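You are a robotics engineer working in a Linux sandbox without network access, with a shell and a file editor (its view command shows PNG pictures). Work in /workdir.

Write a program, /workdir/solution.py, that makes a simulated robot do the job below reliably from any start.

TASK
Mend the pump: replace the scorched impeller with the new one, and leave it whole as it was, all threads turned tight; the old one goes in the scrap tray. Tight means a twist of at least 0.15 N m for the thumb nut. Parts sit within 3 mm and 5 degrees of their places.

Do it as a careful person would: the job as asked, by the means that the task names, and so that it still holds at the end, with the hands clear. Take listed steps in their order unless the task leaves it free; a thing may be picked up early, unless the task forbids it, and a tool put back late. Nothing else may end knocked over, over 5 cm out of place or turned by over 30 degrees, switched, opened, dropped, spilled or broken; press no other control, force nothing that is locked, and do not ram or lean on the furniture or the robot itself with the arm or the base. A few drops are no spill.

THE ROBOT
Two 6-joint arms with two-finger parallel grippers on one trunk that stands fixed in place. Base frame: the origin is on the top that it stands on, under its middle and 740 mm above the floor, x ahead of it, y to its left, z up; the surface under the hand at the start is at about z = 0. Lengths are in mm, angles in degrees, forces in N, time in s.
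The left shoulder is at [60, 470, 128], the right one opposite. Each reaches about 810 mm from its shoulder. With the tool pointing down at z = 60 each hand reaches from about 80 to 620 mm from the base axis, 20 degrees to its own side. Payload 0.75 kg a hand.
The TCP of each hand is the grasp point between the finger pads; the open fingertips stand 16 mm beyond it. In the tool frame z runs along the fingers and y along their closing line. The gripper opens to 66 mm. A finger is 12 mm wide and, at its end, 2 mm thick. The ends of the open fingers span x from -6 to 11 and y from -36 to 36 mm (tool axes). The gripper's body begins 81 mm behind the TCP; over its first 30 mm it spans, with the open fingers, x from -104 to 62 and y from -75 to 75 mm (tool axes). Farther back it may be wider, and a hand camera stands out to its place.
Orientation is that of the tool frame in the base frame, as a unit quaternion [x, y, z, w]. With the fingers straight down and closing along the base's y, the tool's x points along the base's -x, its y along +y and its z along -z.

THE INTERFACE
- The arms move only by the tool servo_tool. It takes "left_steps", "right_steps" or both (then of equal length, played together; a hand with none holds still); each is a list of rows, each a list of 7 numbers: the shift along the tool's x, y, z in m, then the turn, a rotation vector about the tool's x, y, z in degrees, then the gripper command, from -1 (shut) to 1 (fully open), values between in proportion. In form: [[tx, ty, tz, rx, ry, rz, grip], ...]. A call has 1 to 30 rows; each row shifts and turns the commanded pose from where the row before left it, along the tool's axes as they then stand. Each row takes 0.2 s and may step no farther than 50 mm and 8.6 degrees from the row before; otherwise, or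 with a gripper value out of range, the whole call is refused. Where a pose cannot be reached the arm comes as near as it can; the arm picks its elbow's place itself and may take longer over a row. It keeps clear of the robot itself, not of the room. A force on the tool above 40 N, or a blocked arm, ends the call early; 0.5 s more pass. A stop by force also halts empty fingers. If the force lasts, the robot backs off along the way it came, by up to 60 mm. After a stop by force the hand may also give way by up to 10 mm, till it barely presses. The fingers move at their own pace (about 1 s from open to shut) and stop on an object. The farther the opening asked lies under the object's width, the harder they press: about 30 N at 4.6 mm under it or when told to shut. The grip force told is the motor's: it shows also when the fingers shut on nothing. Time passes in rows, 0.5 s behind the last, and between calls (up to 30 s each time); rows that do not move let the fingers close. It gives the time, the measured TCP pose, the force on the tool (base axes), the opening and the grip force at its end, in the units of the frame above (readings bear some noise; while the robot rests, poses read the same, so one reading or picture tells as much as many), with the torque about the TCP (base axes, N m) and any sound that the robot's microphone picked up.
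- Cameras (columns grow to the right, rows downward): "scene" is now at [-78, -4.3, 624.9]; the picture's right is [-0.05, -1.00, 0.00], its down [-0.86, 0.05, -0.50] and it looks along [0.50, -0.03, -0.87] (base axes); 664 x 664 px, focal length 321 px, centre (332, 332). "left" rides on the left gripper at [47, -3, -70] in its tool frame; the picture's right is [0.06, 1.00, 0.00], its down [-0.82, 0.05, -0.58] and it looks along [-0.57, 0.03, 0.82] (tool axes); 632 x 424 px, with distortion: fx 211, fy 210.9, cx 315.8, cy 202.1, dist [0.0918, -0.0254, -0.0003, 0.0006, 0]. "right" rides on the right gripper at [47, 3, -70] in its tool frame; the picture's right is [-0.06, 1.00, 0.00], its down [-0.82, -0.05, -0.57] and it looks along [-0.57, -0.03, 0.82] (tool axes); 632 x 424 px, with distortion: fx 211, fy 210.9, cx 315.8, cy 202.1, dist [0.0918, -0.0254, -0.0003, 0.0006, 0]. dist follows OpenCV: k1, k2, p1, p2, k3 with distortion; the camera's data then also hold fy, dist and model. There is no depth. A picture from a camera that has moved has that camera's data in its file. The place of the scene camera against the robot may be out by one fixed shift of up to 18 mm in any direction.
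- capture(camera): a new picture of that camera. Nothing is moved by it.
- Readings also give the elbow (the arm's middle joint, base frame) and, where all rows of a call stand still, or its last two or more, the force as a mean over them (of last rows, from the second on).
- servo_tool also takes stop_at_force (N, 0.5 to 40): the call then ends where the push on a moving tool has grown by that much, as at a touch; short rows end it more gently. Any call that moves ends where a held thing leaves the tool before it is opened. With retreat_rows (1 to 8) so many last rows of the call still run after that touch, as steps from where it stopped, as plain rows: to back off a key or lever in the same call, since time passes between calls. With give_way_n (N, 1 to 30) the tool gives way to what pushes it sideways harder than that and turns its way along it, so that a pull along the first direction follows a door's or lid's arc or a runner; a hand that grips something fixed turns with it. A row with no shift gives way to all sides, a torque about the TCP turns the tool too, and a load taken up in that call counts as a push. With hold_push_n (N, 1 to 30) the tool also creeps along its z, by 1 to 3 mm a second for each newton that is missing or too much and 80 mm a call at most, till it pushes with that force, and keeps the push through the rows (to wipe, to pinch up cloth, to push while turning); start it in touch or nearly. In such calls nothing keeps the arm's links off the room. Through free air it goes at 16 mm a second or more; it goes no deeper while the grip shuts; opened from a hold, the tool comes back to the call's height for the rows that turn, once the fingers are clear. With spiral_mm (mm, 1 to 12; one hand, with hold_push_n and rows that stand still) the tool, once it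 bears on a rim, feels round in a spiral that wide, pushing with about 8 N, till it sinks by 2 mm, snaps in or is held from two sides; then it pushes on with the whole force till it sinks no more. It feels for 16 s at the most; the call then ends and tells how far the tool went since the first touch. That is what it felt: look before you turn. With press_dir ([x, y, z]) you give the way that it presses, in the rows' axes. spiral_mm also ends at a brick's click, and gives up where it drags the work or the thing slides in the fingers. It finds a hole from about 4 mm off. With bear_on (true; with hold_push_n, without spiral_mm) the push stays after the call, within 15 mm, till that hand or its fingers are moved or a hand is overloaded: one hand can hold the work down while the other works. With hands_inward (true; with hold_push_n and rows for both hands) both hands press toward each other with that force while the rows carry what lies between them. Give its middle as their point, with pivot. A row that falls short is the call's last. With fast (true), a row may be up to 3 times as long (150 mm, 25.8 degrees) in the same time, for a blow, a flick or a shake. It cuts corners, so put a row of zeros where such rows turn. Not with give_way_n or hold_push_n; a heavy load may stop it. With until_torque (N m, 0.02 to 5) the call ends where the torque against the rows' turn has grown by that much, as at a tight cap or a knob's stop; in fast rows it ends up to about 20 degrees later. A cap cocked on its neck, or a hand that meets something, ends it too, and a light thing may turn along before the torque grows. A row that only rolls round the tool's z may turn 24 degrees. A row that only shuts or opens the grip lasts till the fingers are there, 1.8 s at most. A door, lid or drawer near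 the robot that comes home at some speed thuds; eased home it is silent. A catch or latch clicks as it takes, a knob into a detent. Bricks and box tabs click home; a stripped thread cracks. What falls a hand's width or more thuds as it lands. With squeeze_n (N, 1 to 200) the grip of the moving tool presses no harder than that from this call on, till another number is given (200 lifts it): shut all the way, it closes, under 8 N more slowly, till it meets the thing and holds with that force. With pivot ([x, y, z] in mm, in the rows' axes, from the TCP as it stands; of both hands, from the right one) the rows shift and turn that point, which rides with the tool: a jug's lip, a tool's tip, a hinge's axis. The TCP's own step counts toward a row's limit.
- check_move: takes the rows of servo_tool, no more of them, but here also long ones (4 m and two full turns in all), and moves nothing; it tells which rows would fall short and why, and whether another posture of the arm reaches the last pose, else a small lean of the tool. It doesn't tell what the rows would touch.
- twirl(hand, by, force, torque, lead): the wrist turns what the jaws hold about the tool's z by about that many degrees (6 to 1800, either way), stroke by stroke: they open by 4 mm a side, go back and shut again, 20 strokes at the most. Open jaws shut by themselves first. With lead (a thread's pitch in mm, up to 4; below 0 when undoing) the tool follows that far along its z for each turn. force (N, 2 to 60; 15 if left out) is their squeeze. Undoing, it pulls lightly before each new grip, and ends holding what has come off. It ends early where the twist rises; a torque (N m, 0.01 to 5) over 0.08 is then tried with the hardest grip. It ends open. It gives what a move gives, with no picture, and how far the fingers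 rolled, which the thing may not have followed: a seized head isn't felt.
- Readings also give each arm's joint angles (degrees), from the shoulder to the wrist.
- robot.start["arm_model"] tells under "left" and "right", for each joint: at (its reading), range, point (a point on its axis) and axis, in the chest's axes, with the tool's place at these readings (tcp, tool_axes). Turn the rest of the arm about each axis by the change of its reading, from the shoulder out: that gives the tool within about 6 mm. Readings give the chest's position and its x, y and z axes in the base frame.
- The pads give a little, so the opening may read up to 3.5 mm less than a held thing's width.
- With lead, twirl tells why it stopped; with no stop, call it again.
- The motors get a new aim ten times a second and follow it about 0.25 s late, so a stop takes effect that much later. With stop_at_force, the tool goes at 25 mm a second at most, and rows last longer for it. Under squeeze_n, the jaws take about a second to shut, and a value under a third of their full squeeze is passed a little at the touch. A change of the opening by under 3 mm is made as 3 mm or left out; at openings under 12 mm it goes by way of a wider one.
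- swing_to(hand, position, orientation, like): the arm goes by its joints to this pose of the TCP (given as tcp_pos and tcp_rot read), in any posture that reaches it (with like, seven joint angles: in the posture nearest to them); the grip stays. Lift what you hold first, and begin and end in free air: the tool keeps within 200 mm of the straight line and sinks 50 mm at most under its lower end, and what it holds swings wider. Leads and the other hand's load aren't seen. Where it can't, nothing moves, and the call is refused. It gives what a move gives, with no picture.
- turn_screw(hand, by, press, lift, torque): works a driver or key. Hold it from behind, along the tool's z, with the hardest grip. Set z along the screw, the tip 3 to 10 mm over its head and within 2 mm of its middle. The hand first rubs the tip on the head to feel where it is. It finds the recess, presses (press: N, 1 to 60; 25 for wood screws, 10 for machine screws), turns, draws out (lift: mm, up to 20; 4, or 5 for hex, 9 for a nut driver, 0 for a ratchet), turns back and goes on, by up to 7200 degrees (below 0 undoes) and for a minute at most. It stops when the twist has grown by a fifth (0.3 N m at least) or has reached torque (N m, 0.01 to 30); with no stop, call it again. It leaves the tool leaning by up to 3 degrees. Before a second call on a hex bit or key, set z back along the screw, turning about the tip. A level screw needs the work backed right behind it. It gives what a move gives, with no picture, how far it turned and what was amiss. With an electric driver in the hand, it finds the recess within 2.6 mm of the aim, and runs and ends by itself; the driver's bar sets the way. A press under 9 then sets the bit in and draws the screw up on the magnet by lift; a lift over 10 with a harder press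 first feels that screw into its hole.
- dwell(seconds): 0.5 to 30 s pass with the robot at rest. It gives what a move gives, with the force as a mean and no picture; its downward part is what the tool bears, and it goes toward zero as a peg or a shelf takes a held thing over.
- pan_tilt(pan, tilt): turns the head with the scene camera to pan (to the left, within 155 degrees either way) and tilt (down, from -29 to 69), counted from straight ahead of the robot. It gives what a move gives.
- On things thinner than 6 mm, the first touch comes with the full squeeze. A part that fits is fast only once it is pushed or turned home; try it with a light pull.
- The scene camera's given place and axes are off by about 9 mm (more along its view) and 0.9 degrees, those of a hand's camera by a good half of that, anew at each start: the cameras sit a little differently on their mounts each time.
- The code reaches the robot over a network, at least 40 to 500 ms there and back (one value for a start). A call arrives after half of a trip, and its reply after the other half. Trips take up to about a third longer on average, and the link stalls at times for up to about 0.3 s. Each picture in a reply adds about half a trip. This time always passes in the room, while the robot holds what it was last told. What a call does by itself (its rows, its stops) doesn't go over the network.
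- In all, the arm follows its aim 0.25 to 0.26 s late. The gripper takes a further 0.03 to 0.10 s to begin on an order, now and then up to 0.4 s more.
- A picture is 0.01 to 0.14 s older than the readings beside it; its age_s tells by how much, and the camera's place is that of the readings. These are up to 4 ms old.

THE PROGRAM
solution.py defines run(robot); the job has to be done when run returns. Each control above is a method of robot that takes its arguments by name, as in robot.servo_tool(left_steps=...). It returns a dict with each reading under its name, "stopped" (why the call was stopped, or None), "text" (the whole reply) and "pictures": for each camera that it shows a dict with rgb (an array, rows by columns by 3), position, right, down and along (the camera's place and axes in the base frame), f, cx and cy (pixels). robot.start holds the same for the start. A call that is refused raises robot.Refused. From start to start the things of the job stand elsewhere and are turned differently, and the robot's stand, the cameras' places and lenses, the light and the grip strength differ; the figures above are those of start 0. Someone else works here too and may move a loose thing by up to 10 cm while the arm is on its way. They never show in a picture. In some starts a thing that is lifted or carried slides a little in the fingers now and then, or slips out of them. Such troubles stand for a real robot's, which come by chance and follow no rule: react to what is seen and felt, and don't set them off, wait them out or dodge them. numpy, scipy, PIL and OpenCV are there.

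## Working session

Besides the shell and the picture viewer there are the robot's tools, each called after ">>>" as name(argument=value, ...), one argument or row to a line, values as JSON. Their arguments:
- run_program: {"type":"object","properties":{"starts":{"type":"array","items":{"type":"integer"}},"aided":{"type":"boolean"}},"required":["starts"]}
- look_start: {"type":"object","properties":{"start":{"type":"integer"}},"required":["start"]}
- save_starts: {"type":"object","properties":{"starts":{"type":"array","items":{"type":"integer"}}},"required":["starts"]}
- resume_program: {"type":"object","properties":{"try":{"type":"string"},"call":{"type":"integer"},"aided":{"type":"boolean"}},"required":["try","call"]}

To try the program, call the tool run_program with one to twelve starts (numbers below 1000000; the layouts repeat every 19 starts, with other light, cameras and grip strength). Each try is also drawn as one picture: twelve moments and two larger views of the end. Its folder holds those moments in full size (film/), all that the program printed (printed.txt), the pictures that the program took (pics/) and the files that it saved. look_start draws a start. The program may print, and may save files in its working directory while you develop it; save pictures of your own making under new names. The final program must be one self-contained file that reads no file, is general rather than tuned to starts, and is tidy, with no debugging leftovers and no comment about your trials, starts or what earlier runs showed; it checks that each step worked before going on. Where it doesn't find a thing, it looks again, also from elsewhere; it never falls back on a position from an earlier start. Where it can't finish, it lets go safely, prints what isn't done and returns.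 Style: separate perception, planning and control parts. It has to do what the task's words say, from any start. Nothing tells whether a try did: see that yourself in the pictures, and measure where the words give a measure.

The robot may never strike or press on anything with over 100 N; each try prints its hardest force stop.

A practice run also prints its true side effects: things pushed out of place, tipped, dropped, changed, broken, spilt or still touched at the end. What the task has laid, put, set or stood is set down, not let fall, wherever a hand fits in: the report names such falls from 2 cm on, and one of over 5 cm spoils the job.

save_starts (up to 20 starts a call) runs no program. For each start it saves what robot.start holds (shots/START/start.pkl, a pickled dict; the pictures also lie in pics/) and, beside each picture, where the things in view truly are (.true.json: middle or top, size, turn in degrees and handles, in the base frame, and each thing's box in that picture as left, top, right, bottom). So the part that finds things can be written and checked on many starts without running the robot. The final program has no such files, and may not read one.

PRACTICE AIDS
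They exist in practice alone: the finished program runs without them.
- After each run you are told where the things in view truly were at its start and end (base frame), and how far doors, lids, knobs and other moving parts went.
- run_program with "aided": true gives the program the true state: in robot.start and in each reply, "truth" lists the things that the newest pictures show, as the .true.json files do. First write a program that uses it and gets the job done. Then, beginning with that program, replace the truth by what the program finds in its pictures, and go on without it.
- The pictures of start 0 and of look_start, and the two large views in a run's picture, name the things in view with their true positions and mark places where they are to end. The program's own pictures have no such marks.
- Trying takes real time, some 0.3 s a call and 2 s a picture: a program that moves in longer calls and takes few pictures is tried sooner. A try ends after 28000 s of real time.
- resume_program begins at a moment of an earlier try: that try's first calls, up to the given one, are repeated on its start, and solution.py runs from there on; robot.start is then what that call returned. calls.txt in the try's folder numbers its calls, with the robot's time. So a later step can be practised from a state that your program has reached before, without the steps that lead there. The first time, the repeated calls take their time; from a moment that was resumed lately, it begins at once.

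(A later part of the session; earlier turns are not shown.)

View /workdir/v/a.png

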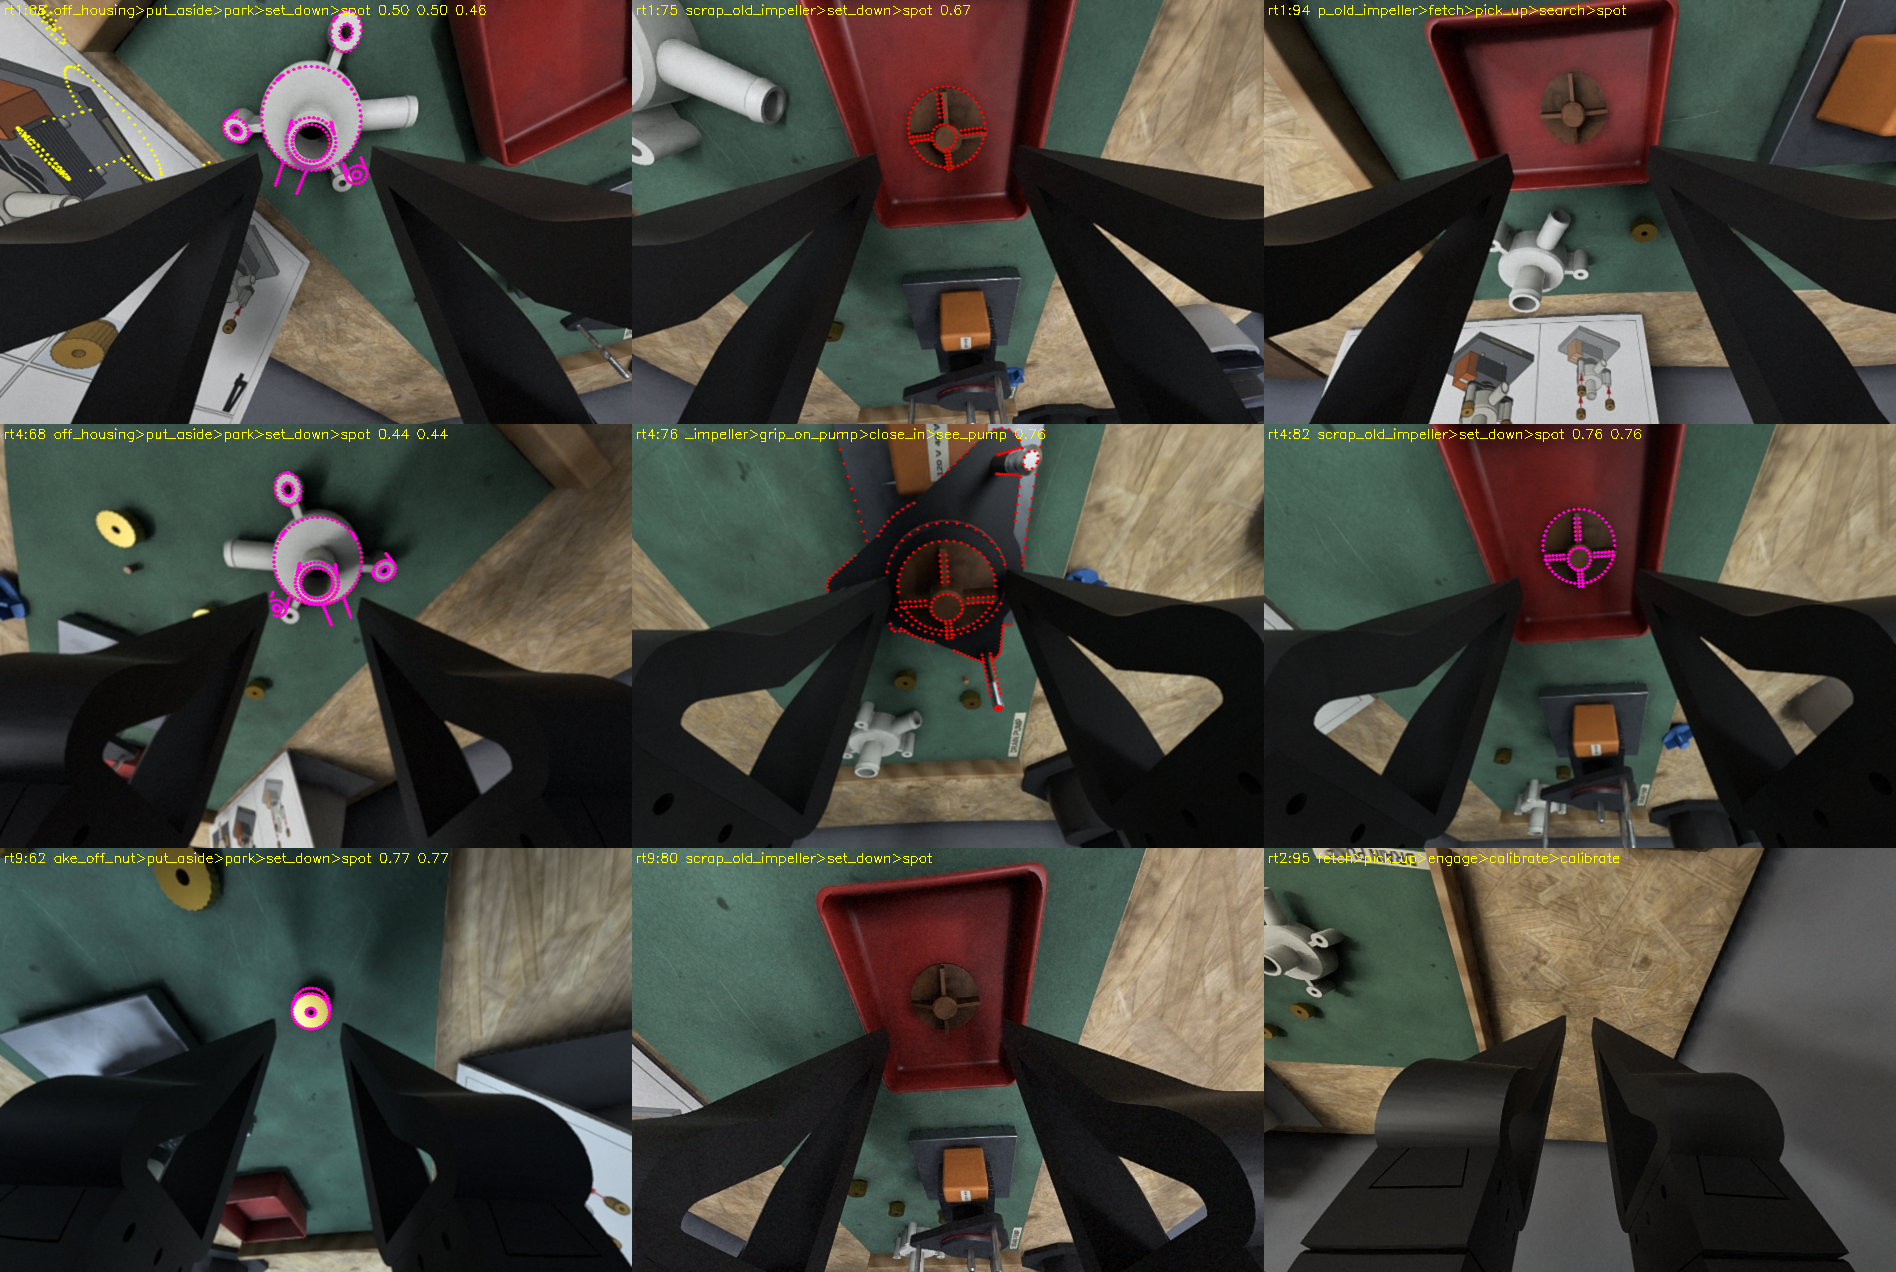

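```bash
cd /workdir; ls; wc -l src/*; cat mk.sh; cat cfg.py; cat devrun.py; cat tr.sh
```

```text
F.pkl
G.pkl
G7.pkl
G9.pkl
X6.pkl
arm.py
base.py
build.sh
cfg.py
common.py
dev.py
devrun.py
exp1.py
exp10.py
exp11.py
exp12.py
exp13.py
exp14.py
exp2.py
exp3.py
exp4.py
exp5.py
exp6.py
exp7.py
exp8.py
exp9.py
fit1.py
fit2.py
fit3.py
fit4.py
fit5.py
fit6.py
fit7.py
fit8.py
fit9.py
g1.py
hand.py
kin.py
logview.py
lv.py
mk.sh
models.py
mont.py
pics
plot.py
plot2.py
pm.py
poses6.pkl
prog.py
reg1.py
reg2.py
runs
shots
solution.py
src
start0
t1.py
t2.py
t3.py
tr.sh
v
vis.py
  116 src/1_geometry.py
  218 src/2_models.py
  297 src/3_perception.py
  247 src/4_control.py
  192 src/5_planning.py
  613 src/6_job.py
 1683 total
#!/bin/bash
# mk.sh [extra files]: prog.py is the bare program, solution.py the program plus extras
cat /workdir/src/[1-9]_*.py > /workdir/prog.py
cat /workdir/prog.py "$@" > /workdir/solution.py
RESUME, LAST, TRIES, LEAVE = None, 99, 3, True


# ---------------------------------------------------------------- dev harness
import pickle, glob, sys, time, traceback
np.set_printoptions(precision=2, suppress=True, linewidth=200)
LOG, CALLS = [], []
TRACE = open('trace.txt', 'w')
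class Rec:
    def __init__(s, robot): s._r = robot; s.n = 0; s.t = 0; s.start = robot.start; s.Refused = robot.Refused; s.truth = None
    def __getattr__(s, name):
        if name.startswith('_'): raise AttributeError(name)
        def f(**k):
            r = getattr(s._r, name)(**k); s.n += 1; s.t = r.get('t', s.t)
            CALLS.append((s.n, name, k, {a: b for a, b in r.items() if a not in ('pictures', 'truth')}))
            if name == 'capture':
                p = dict(r['pictures'][k['camera']]); p['rgb'] = cv2.imencode('.png', p['rgb'])[1]
                LOG.append(dict(n=s.n, cam=k['camera'], pic=p, truth=r.get('truth'), fits=[], where=where()))
                s.truth = r.get('truth')
            extra = [l for l in r['text'].split('\n') if l and not l.startswith(('left', 'right', 'chest', 'head', 't:'))]
            if name == 'servo_tool' and (extra or r['stopped']): say('REPLY', r['stopped'], extra)
            return r
        return f
ROBOT = None
def where():
    return '>'.join(f.name for f in traceback.extract_stack() if f.filename == where.__code__.co_filename and f.name not in ('where', 'f', 'run', 'attempt', 'w', '<lambda>', 'look', 'devmain'))
def say(*a): print(f'[{ROBOT.n} t{ROBOT.t:.0f} p{len(LOG) - 1}]', *a, file=TRACE, flush=True)
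def six(T): return np.r_[T[:3, 3], np.degrees(rotvec(T[:3, :3]))]
def spy(owner, name, before=None, after=None):
    g = owner[name] if isinstance(owner, dict) else getattr(owner, name)
    static = not isinstance(owner, dict) and isinstance(owner.__dict__.get(name), staticmethod)
    def w(*a, **k):
        b = before(*a, **k) if before else None
        r = g(*a, **k)
        if after: after(r, b, *a, **k)
        return r
    if isinstance(owner, dict): owner[name] = w
    else: setattr(owner, name, staticmethod(w) if static else w)
def logfit(kind, view, fit, name, ref=None, shape=None):
    if LOG and fit.pose is not None:
        LOG[-1]['fits'].append(dict(kind=kind, name=name, cam=view.pose.copy(), pose=fit.pose, ref=ref, share=fit.share, count=fit.count, pix=outline(view, shape, fit.pose)[1].astype(np.float32)))
    say('   ', kind, name, round(fit.share, 2), fit.count, '' if fit.pose is None else offset(ref, fit.pose) if ref is not None else six(fit.pose))
G = globals()
spy(G, 'track_pump', after=lambda r, b, v, s, p, leeway=0: logfit('pump', v, r, leeway, p, s))
spy(G, 'track_part', after=lambda r, b, v, part, p, *a, **k: logfit('track', v, r, part.name, p, part.shape))
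spy(G, 'find_part', after=lambda r, b, v, part, p: logfit('find', v, r, part.name, None, part.shape))
spy(G, 'find_pump', after=lambda r, b, v, s, *a: logfit('findpump', v, r, '', None, s))
spy(G, 'colour_share', after=lambda r, b, *a: say('    colour', round(r, 2)))
spy(G, 'find_fingers', after=lambda r, b, *a: say('fingers', round(r.share, 2), six(r.pose)))
spy(G, 'plan_parking', after=lambda r, b, *a: say('parking', r[:3, 3]))
def hs(h): return f'{h.side[0]} tip {apply(h.pose, [0, 0, TIP])} F{h.force} gap {h.gap}'
def lookafter(v, b, h, **k): LOG[-1].update(pose=h.pose, mount=h.mount, gap=h.gap, hold=h.hold if h.load else None, q=h.q)
spy(Hand, 'look', after=lookafter)
spy(Hand, 'settle', before=lambda h, *a, **k: ROBOT.n, after=lambda r, b, h, T, *a, **k: say('  settle', ROBOT.n - b, offset(T, h.pose), h.force))
spy(Hand, 'follow', after=lambda r, b, h, P, *a, **k: say('  follow', len(P), hs(h), 'err', offset(P[-1], h.pose)[:3], 'j', np.degrees(h.q).round()))
spy(Hand, 'push', after=lambda r, b, h, d: say('  push', np.array(d), hs(h)))
spy(Hand, 'roll', after=lambda r, b, h, s, **k: say('  roll', len(s), s[-1], r, 'twist', h.twist, hs(h)))
spy(Repair, 'watch_nut', after=lambda r, b, *a: say('  nut height', round(r, 2)))
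spy(Bench, 'see_pump', after=lambda r, b, s, h, *a, **k: h.load and say('  load', (inv(s.world.pump) @ h.load_pose)[:3, 3], 'tilt', round(tilt_of(h.load_pose), 1)))
for n in ('engage', 'search', 'pick_up', 'park', 'set_down', 'insert', 'close_in', 'draw_off', 'recover', 'leave_on_pump', 'rest'):
    spy(Repair if n in Repair.__dict__ else Bench, n, before=lambda *a, n=n, **k: say(n.upper()))
_print = print
def print(*a, **k):
    _print(*a, **k)
    if 'file' not in k: say('PRINT', *a); _print(f'   (call {ROBOT.n}, pic {len(LOG) - 1})')
CONST = {k: v for k, v in G.items() if isinstance(v, Part)}
def freeze(v, memo):
    if isinstance(v, Rec): return ('@robot',)
    if isinstance(v, Part): return ('@const', [k for k in CONST if CONST[k] is v][0])
    if isinstance(v, list): return [freeze(x, memo) for x in v]
    if type(v).__name__ in ('Repair', 'World', 'Thing', 'Hand', 'Arm'):
        if id(v) in memo: return ('@ref', id(v))
        memo.add(id(v)); return ('@obj', type(v).__name__, id(v), {k: freeze(x, memo) for k, x in v.__dict__.items()})
    return v
def thaw(v, memo):
    if isinstance(v, list): return [thaw(x, memo) for x in v]
    if isinstance(v, tuple) and v and isinstance(v[0], str):
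        if v[0] == '@robot': return ROBOT
        if v[0] == '@const': return CONST[v[1]]
        if v[0] == '@ref': return memo[v[1]]
        if v[0] == '@obj':
            o = memo[v[2]] = object.__new__(G[v[1]]); o.__dict__.update({k: thaw(x, memo) for k, x in v[3].items()}); return o
    return v
def truth_line():
    return '; '.join(f"{t['name'][-9:]} {t['centre']} y{t['yaw']} t{t['tilt']}" for t in ROBOT.truth or [] if 'centre' in t and t['name'] not in ('pump leaflet', 'pump job board'))
def run(robot):
    global ROBOT
    ROBOT = Rec(robot); first = 0; t0 = time.time()
    if RESUME:
        first = RESUME[1]; ROBOT.n, state = pickle.load(open(glob.glob(f'/workdir/runs/{RESUME[0]}*/cp{first}.pkl')[0], 'rb')); repair = thaw(state, {})
    else: repair = Repair(ROBOT)
    try:
        for i, step in enumerate(repair.steps()[:LAST]):
            if i < first: continue
            pickle.dump((ROBOT.n, freeze(repair, set())), open(f'cp{i}.pkl', 'wb'))
            say('=====', i, step[0], truth_line()); _print(i, step[0], 'call', ROBOT.n, end=' | ')
            repair.attempt(*step[1:], tries=TRIES)
        pickle.dump((ROBOT.n, freeze(repair, set())), open(f'cp{i + 1}.pkl', 'wb'))
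        print('DONE', ROBOT.t, round(time.time() - t0))
    except Trouble as e:
        print('GIVING UP', e); say(traceback.format_exc())
    finally:
        pickle.dump(LOG, open('log.pkl', 'wb')); pickle.dump(CALLS, open('calls.pkl', 'wb'))
    if LEAVE: repair.leave()
#!/bin/bash
# tr.sh RUN from to : trace lines by call number
awk -v a=$2 -v b=$3 '{n=substr($1,2)+0; if(n>=a&&n<=b) print}' /workdir/runs/$1/trace.txt | cut -c1-${4:-170}
```

```bash
cd /workdir; cat src/1_geometry.py src/2_models.py
```

```text
"""Mends the pump.

The three thumb nuts and the housing come off and are parked on the mat, the scorched impeller goes
into the scrap tray, the new one is pushed onto the shaft, and housing and nuts go back on.

The scene camera tells roughly where things are. For all close work, edge models of the parts are
fitted to the hand camera's pictures, and the pump is the reference that corrects the arms' readings.
Lengths are in mm and angles in degrees; a pose is a 4 x 4 matrix.
"""
import itertools
from dataclasses import dataclass, field
from typing import NamedTuple

import cv2
import numpy as np
from scipy.spatial import cKDTree
from scipy.spatial.transform import Rotation


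class Trouble(Exception):
    """The job cannot be finished."""


class Mishap(Trouble):
    """A step went wrong, but may be tried again."""


# ======================================================================================== geometry

def rot(v):
    return cv2.Rodrigues(np.asarray(v, float))[0]


def rotvec(R):
    return Rotation.from_matrix(R).as_rotvec()


def make(R, p):
    T = np.eye(4)
    T[:3, :3], T[:3, 3] = R, p
    return T


def at(x=0., y=0., z=0., yaw=0.):
    return make(rot([0, 0, np.radians(yaw)]), [x, y, z])


def inv(T):
    return make(T[:3, :3].T, -T[:3, :3].T @ T[:3, 3])


def apply(T, points):
    return np.asarray(points) @ T[:3, :3].T + T[:3, 3]


def unit(v):
    return np.asarray(v, float) / np.linalg.norm(v, axis=-1, keepdims=True)


def shifted(T, d):
    return make(T[:3, :3], T[:3, 3] + d)


def raised(T, height):
    return shifted(T, [0, 0, height])


def nudged(T, x, centre):
    """T shifted by x[:3] and turned about centre by x[3:] (radians), all in its own frame."""
    R = rot(x[3:])
    return T @ make(R, centre - R @ centre + x[:3])


def offset(A, B):
    """The shift and the turn that lead from pose A to pose B, in the outer frame's axes."""
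    return np.r_[B[:3, 3] - A[:3, 3], np.degrees(rotvec(B[:3, :3] @ A[:3, :3].T))]


def within(error, tolerance):
    """Whether an offset keeps to a tolerance: sideways, in height, in tilt and in yaw."""
    sizes = np.hypot(*error[:2]), abs(error[2]), np.hypot(*error[3:5]), abs(error[5])
    return bool(np.all(np.less(sizes, tolerance)))


def apart(A, B):
    return float(np.hypot(*(A[:2, 3] - B[:2, 3])))


def yaw_of(T):
    return float(np.degrees(np.arctan2(T[1, 0] - T[0, 1], T[0, 0] + T[1, 1])))


def tilt_of(T):
    return float(np.degrees(np.arccos(np.clip(T[2, 2], -1, 1))))


def upright(T):
    return at(*T[:3, 3], yaw_of(T))


def between(A, B, step, turn):
    """Poses on the straight way from A to B, at most step mm and turn degrees apart."""
    r, d = rotvec(A[:3, :3].T @ B[:3, :3]), B[:3, 3] - A[:3, 3]
    n = int(np.ceil(max(np.linalg.norm(d) / step, np.degrees(np.linalg.norm(r)) / turn, 1)))
    return [make(A[:3, :3] @ rot(r * i / n), A[:3, 3] + d * i / n) for i in range(1, n + 1)]


def circle(radius, n, span=(0, 360)):
    a = np.radians(span[0] + (span[1] - span[0]) * (np.arange(n) + .5) / n)
    return radius * np.column_stack([np.cos(a), np.sin(a), 0 * a])


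def rectangle(x, y, half_x, half_y):
    return np.array([[-1, -1], [1, -1], [1, 1], [-1, 1]]) * [half_x, half_y] + [x, y]


# ============================================================================= models of the things

class Shape:
    """A rigid thing: convex solids, which hide what lies behind them, and the edges to look for.

    Of a solid, the edges named are looked for: t for top, b for bottom, s for a cylinder's sides.
    """

    def __init__(self):
        self.cylinders, self.prisms, self.hulls, self.flanks = [], [], [], []
        self.points, self.tangents = np.zeros((0, 3)), np.zeros((0, 3))

    def _add_edges(self, points, tangents):
        self.points = np.vstack([self.points, points])
        self.tangents = np.vstack([self.tangents, tangents])

    def ring(self, centre, radius, n, span=(0, 360)):
        spokes = circle(1, n, span)
        self._add_edges(centre + radius * spokes, np.cross([0, 0, 1], spokes))

    def line(self, a, b, n):
        way = np.subtract(b, a)
        self._add_edges(a + np.outer((np.arange(n) + .5) / n, way), np.tile(unit(way), (n, 1)))

    def cylinder(self, xy, radius, z0, z1, edges='', n=20, n_side=6):
        self.cylinders.append((inv(at(*xy)), radius, z0, z1))
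        self.hulls.append(np.vstack([circle(radius, 16) + [*xy, z] for z in (z0, z1)]))
        for edge, z in (('t', z1), ('b', z0)):
            if edge in edges:
                self.ring([*xy, z], radius, n)
        if 's' in edges:
            self.flanks.append((at(*xy), radius, np.linspace(z0, z1, n_side + 2)[1:-1]))

    def prism(self, corners, z0, z1, edges='', n=20):
        """The corners run counter-clockwise."""
        a = np.array(corners, float)
        b = np.roll(a, -1, 0)
        normals = unit(np.cross(np.column_stack([b - a, np.zeros(len(a))]), [0, 0, 1]))
        self.prisms.append((np.vstack([normals, [0, 0, 1], [0, 0, -1]]),
                            np.r_[(normals[:, :2] * a).sum(1), z1, -z0]))
        self.hulls.append(np.array([[*p, z] for p in a for z in (z0, z1)]))
        if 't' in edges:
            for p, q in zip(a, b):
                self.line([*p, z1], [*q, z1], n)

    def join(self, other, T, edges=True):
        R = T[:3, :3]
        self.cylinders += [(F @ inv(T), *size) for F, *size in other.cylinders]
        self.prisms += [(N @ R.T, d + N @ R.T @ T[:3, 3]) for N, d in other.prisms]
        self.hulls += [apply(T, hull) for hull in other.hulls]
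        if edges:
            self.flanks += [(T @ F, *size) for F, *size in other.flanks]
            self._add_edges(apply(T, other.points), other.tangents @ R.T)
        return self

    def hides(self, points, eye, skin=.25):
        """Which of the points lie behind a solid, seen from the eye."""
        hidden = np.zeros(len(points), bool)
        for F, radius, z0, z1 in self.cylinders:
            p = apply(F, points)
            d = apply(F, eye) - p + 1e-9
            a, b = (d[:, :2] ** 2).sum(1), (p[:, :2] * d[:, :2]).sum(1)
            square = b * b - a * ((p[:, :2] ** 2).sum(1) - (radius - skin) ** 2)
            root = np.sqrt(np.maximum(square, 0))
            s0, s1 = (z0 + skin - p[:, 2]) / d[:, 2], (z1 - skin - p[:, 2]) / d[:, 2]
            enter = np.maximum(np.maximum((-b - root) / a, np.minimum(s0, s1)), 0)
            leave = np.minimum(np.minimum((-b + root) / a, np.maximum(s0, s1)), 1)
            hidden |= (square > 0) & (enter < leave)
        for N, d in self.prisms:
            rate = (eye - points) @ N.T + 1e-9
            s = (d - skin - points @ N.T) / rate
            enter = np.maximum(np.where(rate < 0, s, 0).max(1), 0)
            hidden |= enter < np.minimum(np.where(rate > 0, s, 1).min(1), 1)
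        return hidden

    def edges(self, eye):
        """Points and tangents of the edges in sight from the eye."""
        points, tangents = [self.points], [self.tangents]
        for F, radius, heights in self.flanks:
            x, y, _ = apply(inv(F), eye)
            spread = np.arccos(radius / max(np.hypot(x, y), radius))
            for a in np.arctan2(y, x) + np.array([spread, -spread]):
                points.append(apply(F, [[radius * np.cos(a), radius * np.sin(a), z] for z in heights]))
                tangents.append(np.tile(F[:3, 2], (len(heights), 1)))
        points, tangents = np.vstack(points), np.vstack(tangents)
        seen = ~self.hides(points, eye)
        return points[seen], tangents[seen]


MAT_Z = 11.             # the top of the green mat, on which everything stands
TIP = 16.               # the fingertips lie this far beyond the TCP
STUD_ANGLES = (0, 115, -115)
STUDS = [48 * np.array([np.cos(a), np.sin(a)]) for a in np.radians(STUD_ANGLES)]
THREAD_LENGTH = 4.8     # a nut this far over its seat is off the thread


def motor_shape():
    """The motor on its plate. The origin lies on the table, under the shaft."""
    s = Shape()
    s.prism(rectangle(0, 0, 54.5, 69.35), MAT_Z, 24.4, 't', n=24)
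    s.prism(rectangle(0, 0, 24, 30), 20, 55)
    s.prism(rectangle(0, -44, 20, 16), 20, 58)
    lobe, corners = 8.9, []
    for i in range(3):
        a, b, c = (STUDS[k % 3] for k in (i - 1, i, i + 1))
        normals = [unit([d[1], -d[0]]) for d in (b - a, c - b)]
        first, last = (np.degrees(np.arctan2(n[1], n[0])) for n in normals)
        s.ring([*b, 85], lobe, 8, (first, first + (last - first) % 360))
        for stretch in ((0, .22), (.78, 1)):
            s.line(*([*(b + (c - b) * t + lobe * normals[1]), 85] for t in stretch), 7)
        s.ring([0, 0, 85], 35.9, 9, (last - 18, last + 18))
        corners += [b + lobe * n for n in (normals[0], unit(sum(normals)), normals[1])]
        s.cylinder(b, 2.44, 85, 119, 's', n_side=10)
        s.cylinder(b, 1.47, 119, 123, 't', n=8)
    s.prism(corners, 80, 85)
    s.cylinder([0, 0], 35.9, 60, 85)
    s.cylinder([0, 0], 27.75, 85, 88.26, 't', n=44)
    return s


def housing_shape():
    s = Shape()
    for stud, angle in zip(STUDS, STUD_ANGLES):
        s.cylinder(stud, 7.56, 0, 26.2, 'ts')
        s.ring([*stud, 26.2], 3.08, 12)
        s.prism(apply(at(yaw=angle), np.pad(rectangle(36, 0, 6, 2), ((0, 0), (0, 1))))[:, :2], 0, 24)
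    s.cylinder([0, 0], 31, 0, 26.4, 'ts', n=60)
    s.cylinder([0, 0], 12.77, 26, 51, 's')
    s.cylinder([0, 0], 12.98, 51, 56.24, 't', n=36)
    s.ring([0, 0, 56.24], 9.83, 30)
    outlet = Shape()
    outlet.cylinder([0, 0], 9.49, 26, 62, 's', n_side=14)
    outlet.cylinder([0, 0], 10, 62, 68)
    return s.join(outlet, make(rot([0, -np.pi / 2, 0]), [0, 0, 12.75]))


def nut_shape():
    s = Shape()
    s.cylinder([0, 0], 11.37, 4.3, 14, 'tbs', n=36, n_side=3)
    s.cylinder([0, 0], 7, 0, 4.3)
    s.ring([0, 0, 14], 2.7, 12)
    return s


def impeller_shape():
    s, vane = Shape(), Shape()
    s.cylinder([0, 0], 22.03, 0, 2.6, 't', n=48)
    s.cylinder([0, 0], 6.31, 0, 17, 't')
    vane.prism(rectangle(13.72, 0, 7.72, 1.2), 0, 11.9)
    for y in (-1.2, 1.2):
        vane.line([8, y, 11.9], [20.5, y, 11.9], 6)
    for yaw in range(0, 360, 90):
        s.join(vane, at(yaw=yaw))
    return s


def tray_shape():
    s = Shape()
    for k in (1, -1):
        s.line([-50, 47.5 * k, 28], [50, 47.5 * k, 28], 20)
        s.line([60 * k, -38, 28], [60 * k, 38, 28], 16)
    s.hulls.append(np.array([[*p, 28] for p in rectangle(0, 0, 60, 47.5)]))
    return s


def finger_shape(gap):
    """The fingers as the hand camera sees them, in the tool's frame."""
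    s = Shape()
    corners = np.array([[8.42, 2.06, TIP], [8.42, -.1, TIP], [-1.34, -.1, TIP],
                        [-17.82, 4.56, -30], [13.76, 13.14, -10]]) + [0, gap / 2, 0]
    for side in (1, -1):
        c = corners * [1, side, 1]
        s.line(c[1], c[2], 6)
        s.line(c[0], c[4], 20)
        s.line(c[2], c[3], 30)
        s.hulls.append(c)
    return s


@dataclass(frozen=True, eq=False)
class Part:
    """A kind of loose thing. Its frame lies in the middle of its foot, z up."""
    name: str
    shape: Shape
    colour: str
    radius: float
    height: float
    middle: float           # the height of what the cameras mostly see of it
    area: float             # of what they see, in square mm
    symmetry: int           # it looks the same after a turn by this angle
    grips: tuple = ()       # the yaws of the tool at which it can be gripped
    hold: float = 0         # the height of the fingertips when they grip it
    gap: float = 0          # the fingers' gap on it
    opening: float = 0      # and around it
    entry: float = 0        # it first meets the pump this far over its seat

    @property
    def centre(self):
        return np.array([0, 0, self.middle])


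NUT = Part('thumb nut', nut_shape(), 'brass', 11.4, 14, 11, 480, 15,
           tuple(range(0, 360, 15)), hold=4.8, gap=21.3, opening=32, entry=12)
HOUSING = Part('housing', housing_shape(), 'white', 62, 56, 26, 4500, 360,
               (90, -90), hold=32, gap=23.8, opening=42, entry=38)
NEW_IMPELLER, OLD_IMPELLER = (
    Part(name, impeller_shape(), colour, 22, 17, 6, 1500, 90,
         (0, 90, 180, 270), hold=3, gap=42.3, opening=52, entry=14)
    for name, colour in (('new impeller', 'blue'), ('scorched impeller', 'brown')))
TRAY = Part('scrap tray', tray_shape(), 'red', 70, 28, 20, 11400, 180)
TRAY_FLOOR = 4.

MOTOR = motor_shape()
MOTOR_CENTRE = np.array([0, 0, 100.])
IMPELLER_SEAT, HOUSING_SEAT = at(z=89.3), at(z=85)
NUT_SEATS = [at(*stud, 111, angle) for stud, angle in zip(STUDS, STUD_ANGLES)]
```

```bash
cd /workdir; cat src/3_perception.py
```

```text
# ====================================================================================== perception

COLOURS = {
    'green': lambda r, g, b: (g > 1.1 * r) & (g > .97 * b) & (g > 20),
    'blue': lambda r, g, b: (b > 1.2 * g) & (b > 1.5 * r) & (b > 45),
    'red': lambda r, g, b: (r > 1.6 * g) & (b > .72 * g) & (r > 45),
    'brown': lambda r, g, b: (r > 1.35 * g) & (b < .72 * g) & (r > 45),
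    'brass': lambda r, g, b: (r > 1.02 * g) & (r < 1.55 * g) & (b < .58 * g) & (r > 35),
    'white': lambda r, g, b: (b > .84 * g) & (b < 1.15 * g) & (r > .85 * g) & (r < 1.15 * g) & (g > 105),
    'dark': lambda r, g, b: (r < 45) & (g < 45) & (b < 45),
}


class View:
    """A picture with its lens, the camera's pose, and a mask of the pixels to leave out."""

    def __init__(self, picture):
        self.image = cv2.GaussianBlur(picture['rgb'].astype(np.float32), (0, 0), .6)
        self.focal = np.array([picture['f'], picture.get('fy', picture['f'])])
        self.centre = np.array([picture['cx'], picture['cy']])
        self.dist = np.array(picture.get('dist', np.zeros(5)), float)
        axes = np.column_stack([picture['right'], picture['down'], picture['along']])
        self.pose = make(Rotation.from_matrix(axes).as_matrix(), picture['position'])
        self.hidden = np.zeros(self.image.shape[:2], np.uint8)
        self._edge_maps = None

    @property
    def eye(self):
        return self.pose[:3, 3]

    def depth(self, points):
        return (np.asarray(points) - self.eye) @ self.pose[:3, 2]

    def project(self, points):
        p = apply(inv(self.pose), points)
        x, y = np.clip(p[..., :2].T / np.maximum(p[..., 2], 1), -1.9, 1.9)
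        k1, k2, p1, p2, k3 = self.dist
        r2 = x * x + y * y
        s = np.minimum(r2, 3.2)
        k = 1 + s * (k1 + s * (k2 + s * k3))
        u = x * k + 2 * p1 * x * y + p2 * (r2 + 2 * x * x)
        v = y * k + p1 * (r2 + 2 * y * y) + 2 * p2 * x * y
        return np.stack([u, v], -1) * self.focal + self.centre

    def rays(self, pixels):
        K = np.array([[self.focal[0], 0, self.centre[0]], [0, self.focal[1], self.centre[1]], [0, 0, 1]])
        xy = cv2.undistortPoints(np.asarray(pixels, float).reshape(-1, 1, 2), K, self.dist)[:, 0]
        return unit(np.column_stack([xy, np.ones(len(xy))])) @ self.pose[:3, :3].T

    def on_level(self, pixels, z):
        """Where the pixels' rays meet the level z."""
        rays = self.rays(pixels)
        return self.eye + rays * ((z - self.eye[2]) / np.minimum(rays[:, 2], -.05))[:, None]

    def shows(self, pixels, margin=3):
        size = np.array(self.hidden.shape[::-1])
        inside = ((pixels > margin) & (pixels < size - 1 - margin)).all(1)
        u, v = np.where(inside[:, None], np.rint(pixels), 0).astype(int).T
        return inside & (self.hidden[v, u] == 0)

    def sample(self, pixels):
        u, v = np.moveaxis(np.asarray(pixels, np.float32), -1, 0).copy()
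        return cv2.remap(self.image, u, v, cv2.INTER_LINEAR, borderMode=cv2.BORDER_REPLICATE)

    def mask(self, colour):
        return (COLOURS[colour](*np.moveaxis(self.image, -1, 0)) & (self.hidden == 0)).astype(np.uint8)

    def _hide(self, polygon):
        polygon = [np.rint(polygon).astype(np.int32)]
        cv2.fillPoly(self.hidden, polygon, 1)
        cv2.polylines(self.hidden, polygon, True, 1, 4)

    def hide(self, shape, T):
        for hull in shape.hulls:
            self._hide(cv2.convexHull(self.project(apply(T, hull)).astype(np.float32))[:, 0])

    def hide_fingers(self, tool, gap):
        for corners in finger_shape(gap).hulls:
            p = self.project(apply(tool, corners))
            self._hide([*p[:3], p[2] + 600 * unit(p[3] - p[2]), p[0] + 600 * unit(p[4] - p[0])])

    def edge_maps(self, bins=8):
        """For each direction, how clearly an edge with that normal passes near each pixel."""
        if self._edge_maps is None:
            gx, gy = (cv2.Sobel(self.image, cv2.CV_32F, *d, scale=1 / 8) for d in ((1, 0), (0, 1)))
            xx, yy, xy = (gx * gx).sum(2), (gy * gy).sum(2), (gx * gy).sum(2)
            strength, angle = (xx + yy) / (xx + yy + 100), np.arctan2(2 * xy, xx - yy)
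            self._edge_maps = []
            for k in range(bins):
                m = strength * np.maximum(np.cos(angle - 2 * np.pi * k / bins), 0) ** 2
                m = cv2.dilate(m.astype(np.float32), np.ones((2, 2), np.uint8))
                m = cv2.GaussianBlur(m, (0, 0), 1)
                self._edge_maps.append(m - .7 * cv2.blur(m, (15, 15)))
        return self._edge_maps


class Fit(NamedTuple):
    pose: np.ndarray
    share: float    # of the model's edge points that lie on edges of the picture
    count: int

    def holds(self, share, count=12):
        return self.share >= share and self.count >= count


def best_of(fits):
    return max(fits, key=lambda fit: fit.share * fit.count / (fit.count + 10), default=Fit(None, 0, 0))


def outline(view, shape, T):
    """The shape's edge points that the view shows, with their pixels and their normals there."""
    points, tangents = shape.edges(apply(inv(T), view.eye))
    pixels = view.project(apply(T, points))
    along = view.project(apply(T, points + .1 * tangents)) - pixels
    keep = view.shows(pixels) & (np.hypot(*along.T) > .02) & (view.depth(apply(T, points)) > 10)
    return points[keep], pixels[keep], unit(along[keep])[:, ::-1] * [-1, 1]


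def edges_near(view, pixels, normals, reach, count=3, floor=5.):
    """Offsets and strengths of the sharpest changes of colour along each normal."""
    s = np.arange(-reach - 1, reach + 1.01, .5)
    line = pixels[:, None] + s[None, :, None] * normals[:, None]
    along = (normals[:, ::-1] * [1, -1])[:, None]
    strip = sum(view.sample(line + k * along) for k in (-1, 0, 1)) / 3
    slope = np.linalg.norm(strip[:, 2:] - strip[:, :-2], axis=2)
    before, here, after = slope[:, :-2], slope[:, 1:-1], slope[:, 2:]
    peaks = np.where((here >= before) & (here > after) & (here > floor), here, 0)
    offsets = s[2:-2] + .25 * (before - after) / np.minimum(before - 2 * here + after, -1e-6)
    best = np.argsort(-peaks, 1)[:, :count]
    strengths = np.take_along_axis(peaks, best, 1)
    return np.where(strengths > 0, np.take_along_axis(offsets, best, 1), 1e3), strengths


def fit_edges(sights, T, centre, spread, reaches=(5, 3, 2, 1.5), prior=None):
    """Moves pose T till the edges of each (view, shape) lie on those of the picture.

    spread tells how far off the prior (T if left out) may be: sideways, in height, tilt and yaw.
    reaches tells how many pixels around each edge are searched, round by round.
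    """
    prior = T if prior is None else prior
    side, height, tilt, yaw = spread
    stiffness = 1 / np.r_[side, side, height, np.radians([tilt, tilt, yaw])] ** 2
    for reach in reaches:
        seen = [(view, *outline(view, shape, T)) for view, shape in sights]
        seen = [sight for sight in seen if len(sight[1])]
        if sum(len(sight[1]) for sight in seen) < 8:
            return Fit(T, 0, 0)
        pixels, normals = (np.vstack([sight[k] for sight in seen]) for k in (2, 3))
        offsets, strengths = map(np.vstack, zip(*[edges_near(v, p, n, reach) for v, _, p, n in seen]))

        def across(pose):
            moved = np.vstack([view.project(apply(pose, points)) for view, points, *_ in seen])
            return ((moved - pixels) * normals).sum(1)

        J = np.column_stack([across(nudged(T, d, centre)) / d.sum() for d in np.diag([.05] * 3 + [1e-3] * 3)])
        for width in np.geomspace(reach * .6, max(.45, reach * .15), 6):
            gaps = offsets - across(T)[:, None]
            scores = strengths / (strengths + 15) / (1 + (gaps / width) ** 2) ** 2
            chosen = np.arange(len(gaps)), scores.argmax(1)
            miss, weight = gaps[chosen], scores[chosen] / width ** 2
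            back = inv(T) @ prior
            pull = np.r_[apply(back, centre) - centre, rotvec(back[:3, :3])]
            step = np.linalg.solve(J.T @ (J * weight[:, None]) + np.diag(stiffness),
                                   J.T @ (weight * miss) + stiffness * pull)
            T = nudged(T, step, centre)
    hits = abs(miss) < .8
    return Fit(T, float(hits.mean()), int(hits.sum()))


def slide(view, shape, poses, centre, radius, keep=4):
    """Slides each pose's outline over the picture by up to radius pixels; gives the best poses."""
    maps = [np.pad(m, radius) for m in view.edge_maps()]
    size, found = 2 * radius + 1, []
    for T in poses:
        _, pixels, normals = outline(view, shape, T)
        if len(pixels) < 8:
            continue
        bins = np.rint(np.arctan2(normals[:, 1], normals[:, 0]) / np.pi * len(maps)).astype(int) % len(maps)
        score = sum(maps[k][v:v + size, u:u + size] for (u, v), k in zip(np.rint(pixels).astype(int), bins))
        dv, du = np.unravel_index(score.argmax(), score.shape)
        middle = apply(T, centre)
        ray = view.rays(view.project(middle) + [du - radius, dv - radius])[0]
        moved = view.eye + ray * view.depth(middle) / view.depth(view.eye + ray)
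        found.append((score.max() / (len(pixels) + 10), shifted(T, moved - middle)))
    return [T for _, T in sorted(found, key=lambda item: -item[0])[:keep]]


def along_sight(view, T, centre, distances):
    ray = unit(apply(T, centre) - view.eye)
    return [shifted(T, ray * d) for d in distances]


def colour_places(view, part, least=.2):
    """Poses for the part, upright on the mat, wherever a patch of its colour has a likely size."""
    mask = cv2.morphologyEx(view.mask(part.colour), cv2.MORPH_CLOSE, np.ones((3, 3), np.uint8))
    places = []
    for contour in cv2.findContours(mask, cv2.RETR_EXTERNAL, cv2.CHAIN_APPROX_NONE)[0]:
        if len(contour) < 8:
            continue
        rim = view.on_level(contour[:, 0], MAT_Z + part.middle)[:, :2].astype(np.float32)
        middle, (length, width), yaw = cv2.minAreaRect(rim)
        if length < width:
            length, width, yaw = width, length, yaw + 90
        if least < cv2.contourArea(rim) / part.area < 3 and length < 4 * min(width, part.radius):
            places.append(at(*middle, MAT_Z, yaw))
    return places


def find_mat(view):
    """The pose and the half sizes of the green mat; its x axis points away from the robot."""
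    contours = cv2.findContours(view.mask('green'), cv2.RETR_EXTERNAL, cv2.CHAIN_APPROX_NONE)[0]
    if not contours:
        return None
    rim = view.on_level(max(contours, key=cv2.contourArea)[:, 0], MAT_Z)
    middle, size, yaw = cv2.minAreaRect(rim[:, :2].astype(np.float32))
    quarters = round(yaw / 90)
    half = np.roll(size, quarters) / 2
    return (at(*middle, MAT_Z, yaw - 90 * quarters), half) if half.min() > 100 else None


def find_pump(view, shape, is_on_mat):
    """The whole pump in a picture from afar, found by its white housing."""
    fits = []
    for place in colour_places(view, HOUSING):
        top = view.on_level(view.project(apply(place, HOUSING.centre)), HOUSING_SEAT[2, 3] + HOUSING.middle)[0]
        if is_on_mat(top):
            turns = [at(*top[:2], 0, yaw) for yaw in range(0, 360, 10)]
            fits += [fit_edges([(view, shape)], T, MOTOR_CENTRE, (10, 10, 1, 10), (3, 2, 1.5))
                     for T in slide(view, shape, turns, MOTOR_CENTRE, 12, keep=6)]
    return best_of(fits)


def track_pump(view, shape, pose, leeway=0):
    """The pump near a known pose. With leeway, it is searched for that many pixels around."""
    if not leeway:
        return fit_edges([(view, shape)], pose, MOTOR_CENTRE, (3, 3, .8, 1.5), (6, 4, 2, 1.5))
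    turns = [T @ at(yaw=yaw) for T in along_sight(view, pose, MOTOR_CENTRE, range(-24, 25, 8))
             for yaw in (-9, -4.5, 0, 4.5, 9)]
    return best_of(fit_edges([(view, shape)], T, MOTOR_CENTRE, (30, 30, 10, 20), (6, 4, 2, 1.5))
                   for T in slide(view, shape, turns, MOTOR_CENTRE, leeway))


def track_part(view, part, pose, spread, leeway=0):
    """A part near a known pose. With leeway, it is also searched for that many pixels around."""
    seeds = [pose]
    if leeway:
        seeds += slide(view, part.shape, along_sight(view, pose, part.centre, (-6, 0, 6)), part.centre, leeway, 2)
    return best_of(fit_edges([(view, part.shape)], T, part.centre, spread) for T in seeds)


def levelled(view, part, fit):
    """The fit made upright, unless the part clearly leans."""
    if fit.count and tilt_of(fit.pose) < 3 + 80 / part.radius:
        middle = apply(fit.pose, part.centre)
        return track_part(view, part, at(*(middle - part.centre), yaw_of(fit.pose)), (5, 5, .3, 5))
    return fit


def find_part(view, part, place):
    """A part near a place, however it is turned and leans."""
    turns = [T @ at(yaw=yaw) for T in along_sight(view, place, part.centre, (-6, 2, 10))
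             for yaw in range(0, part.symmetry, 15)]
    leans = [np.zeros(3)], np.vstack([circle(np.radians(15), 6), circle(np.radians(30), 8)])
    fits = []
    for lean in leans:
        poses = [nudged(T, np.r_[0, 0, 0, turn], part.centre) for T in turns[:24 if len(lean) > 1 else None]
                 for turn in lean]
        fits += [fit_edges([(view, part.shape)], T, part.centre, (10, 10, 12, 15))
                 for T in slide(view, part.shape, poses, part.centre, 22)]
        if best_of(fits).holds(.72):
            break
    return levelled(view, part, best_of(fits))


def colour_share(view, part, pose):
    """How much of the part's outline, as far as it is in sight, is filled with its colour."""
    inside = np.zeros_like(view.hidden)
    for hull in part.shape.hulls:
        cv2.fillConvexPoly(inside, cv2.convexHull(np.rint(view.project(apply(pose, hull))).astype(np.int32)), 1)
    inside &= view.hidden == 0
    return (inside & view.mask(part.colour)).sum() / max(inside.sum(), 1)


def clutter(view):
    """Points of the mat's level where the picture shows something other than mat or a dark arm."""
    free = cv2.dilate(view.mask('dark'), np.ones((5, 5), np.uint8)) | view.mask('green')
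    return view.on_level(np.argwhere(free == 0)[:, ::-1], MAT_Z)[:, :2]


def find_fingers(sights):
    """Where the fingers truly are, in the frame of the tool as read; sights are (view, gap)."""
    sights = [(view, finger_shape(gap)) for view, gap in sights]
    (view, shape), tips, told = sights[-1], np.array([0, 0, 10.]), np.eye(4)
    seeds = slide(view, shape, along_sight(view, told, tips, range(-16, 21, 2)), tips, 35)
    return best_of(fit_edges(sights, T, view.eye, (6, 6, .4, .4), (4, 3, 2), told) for T in seeds)
```

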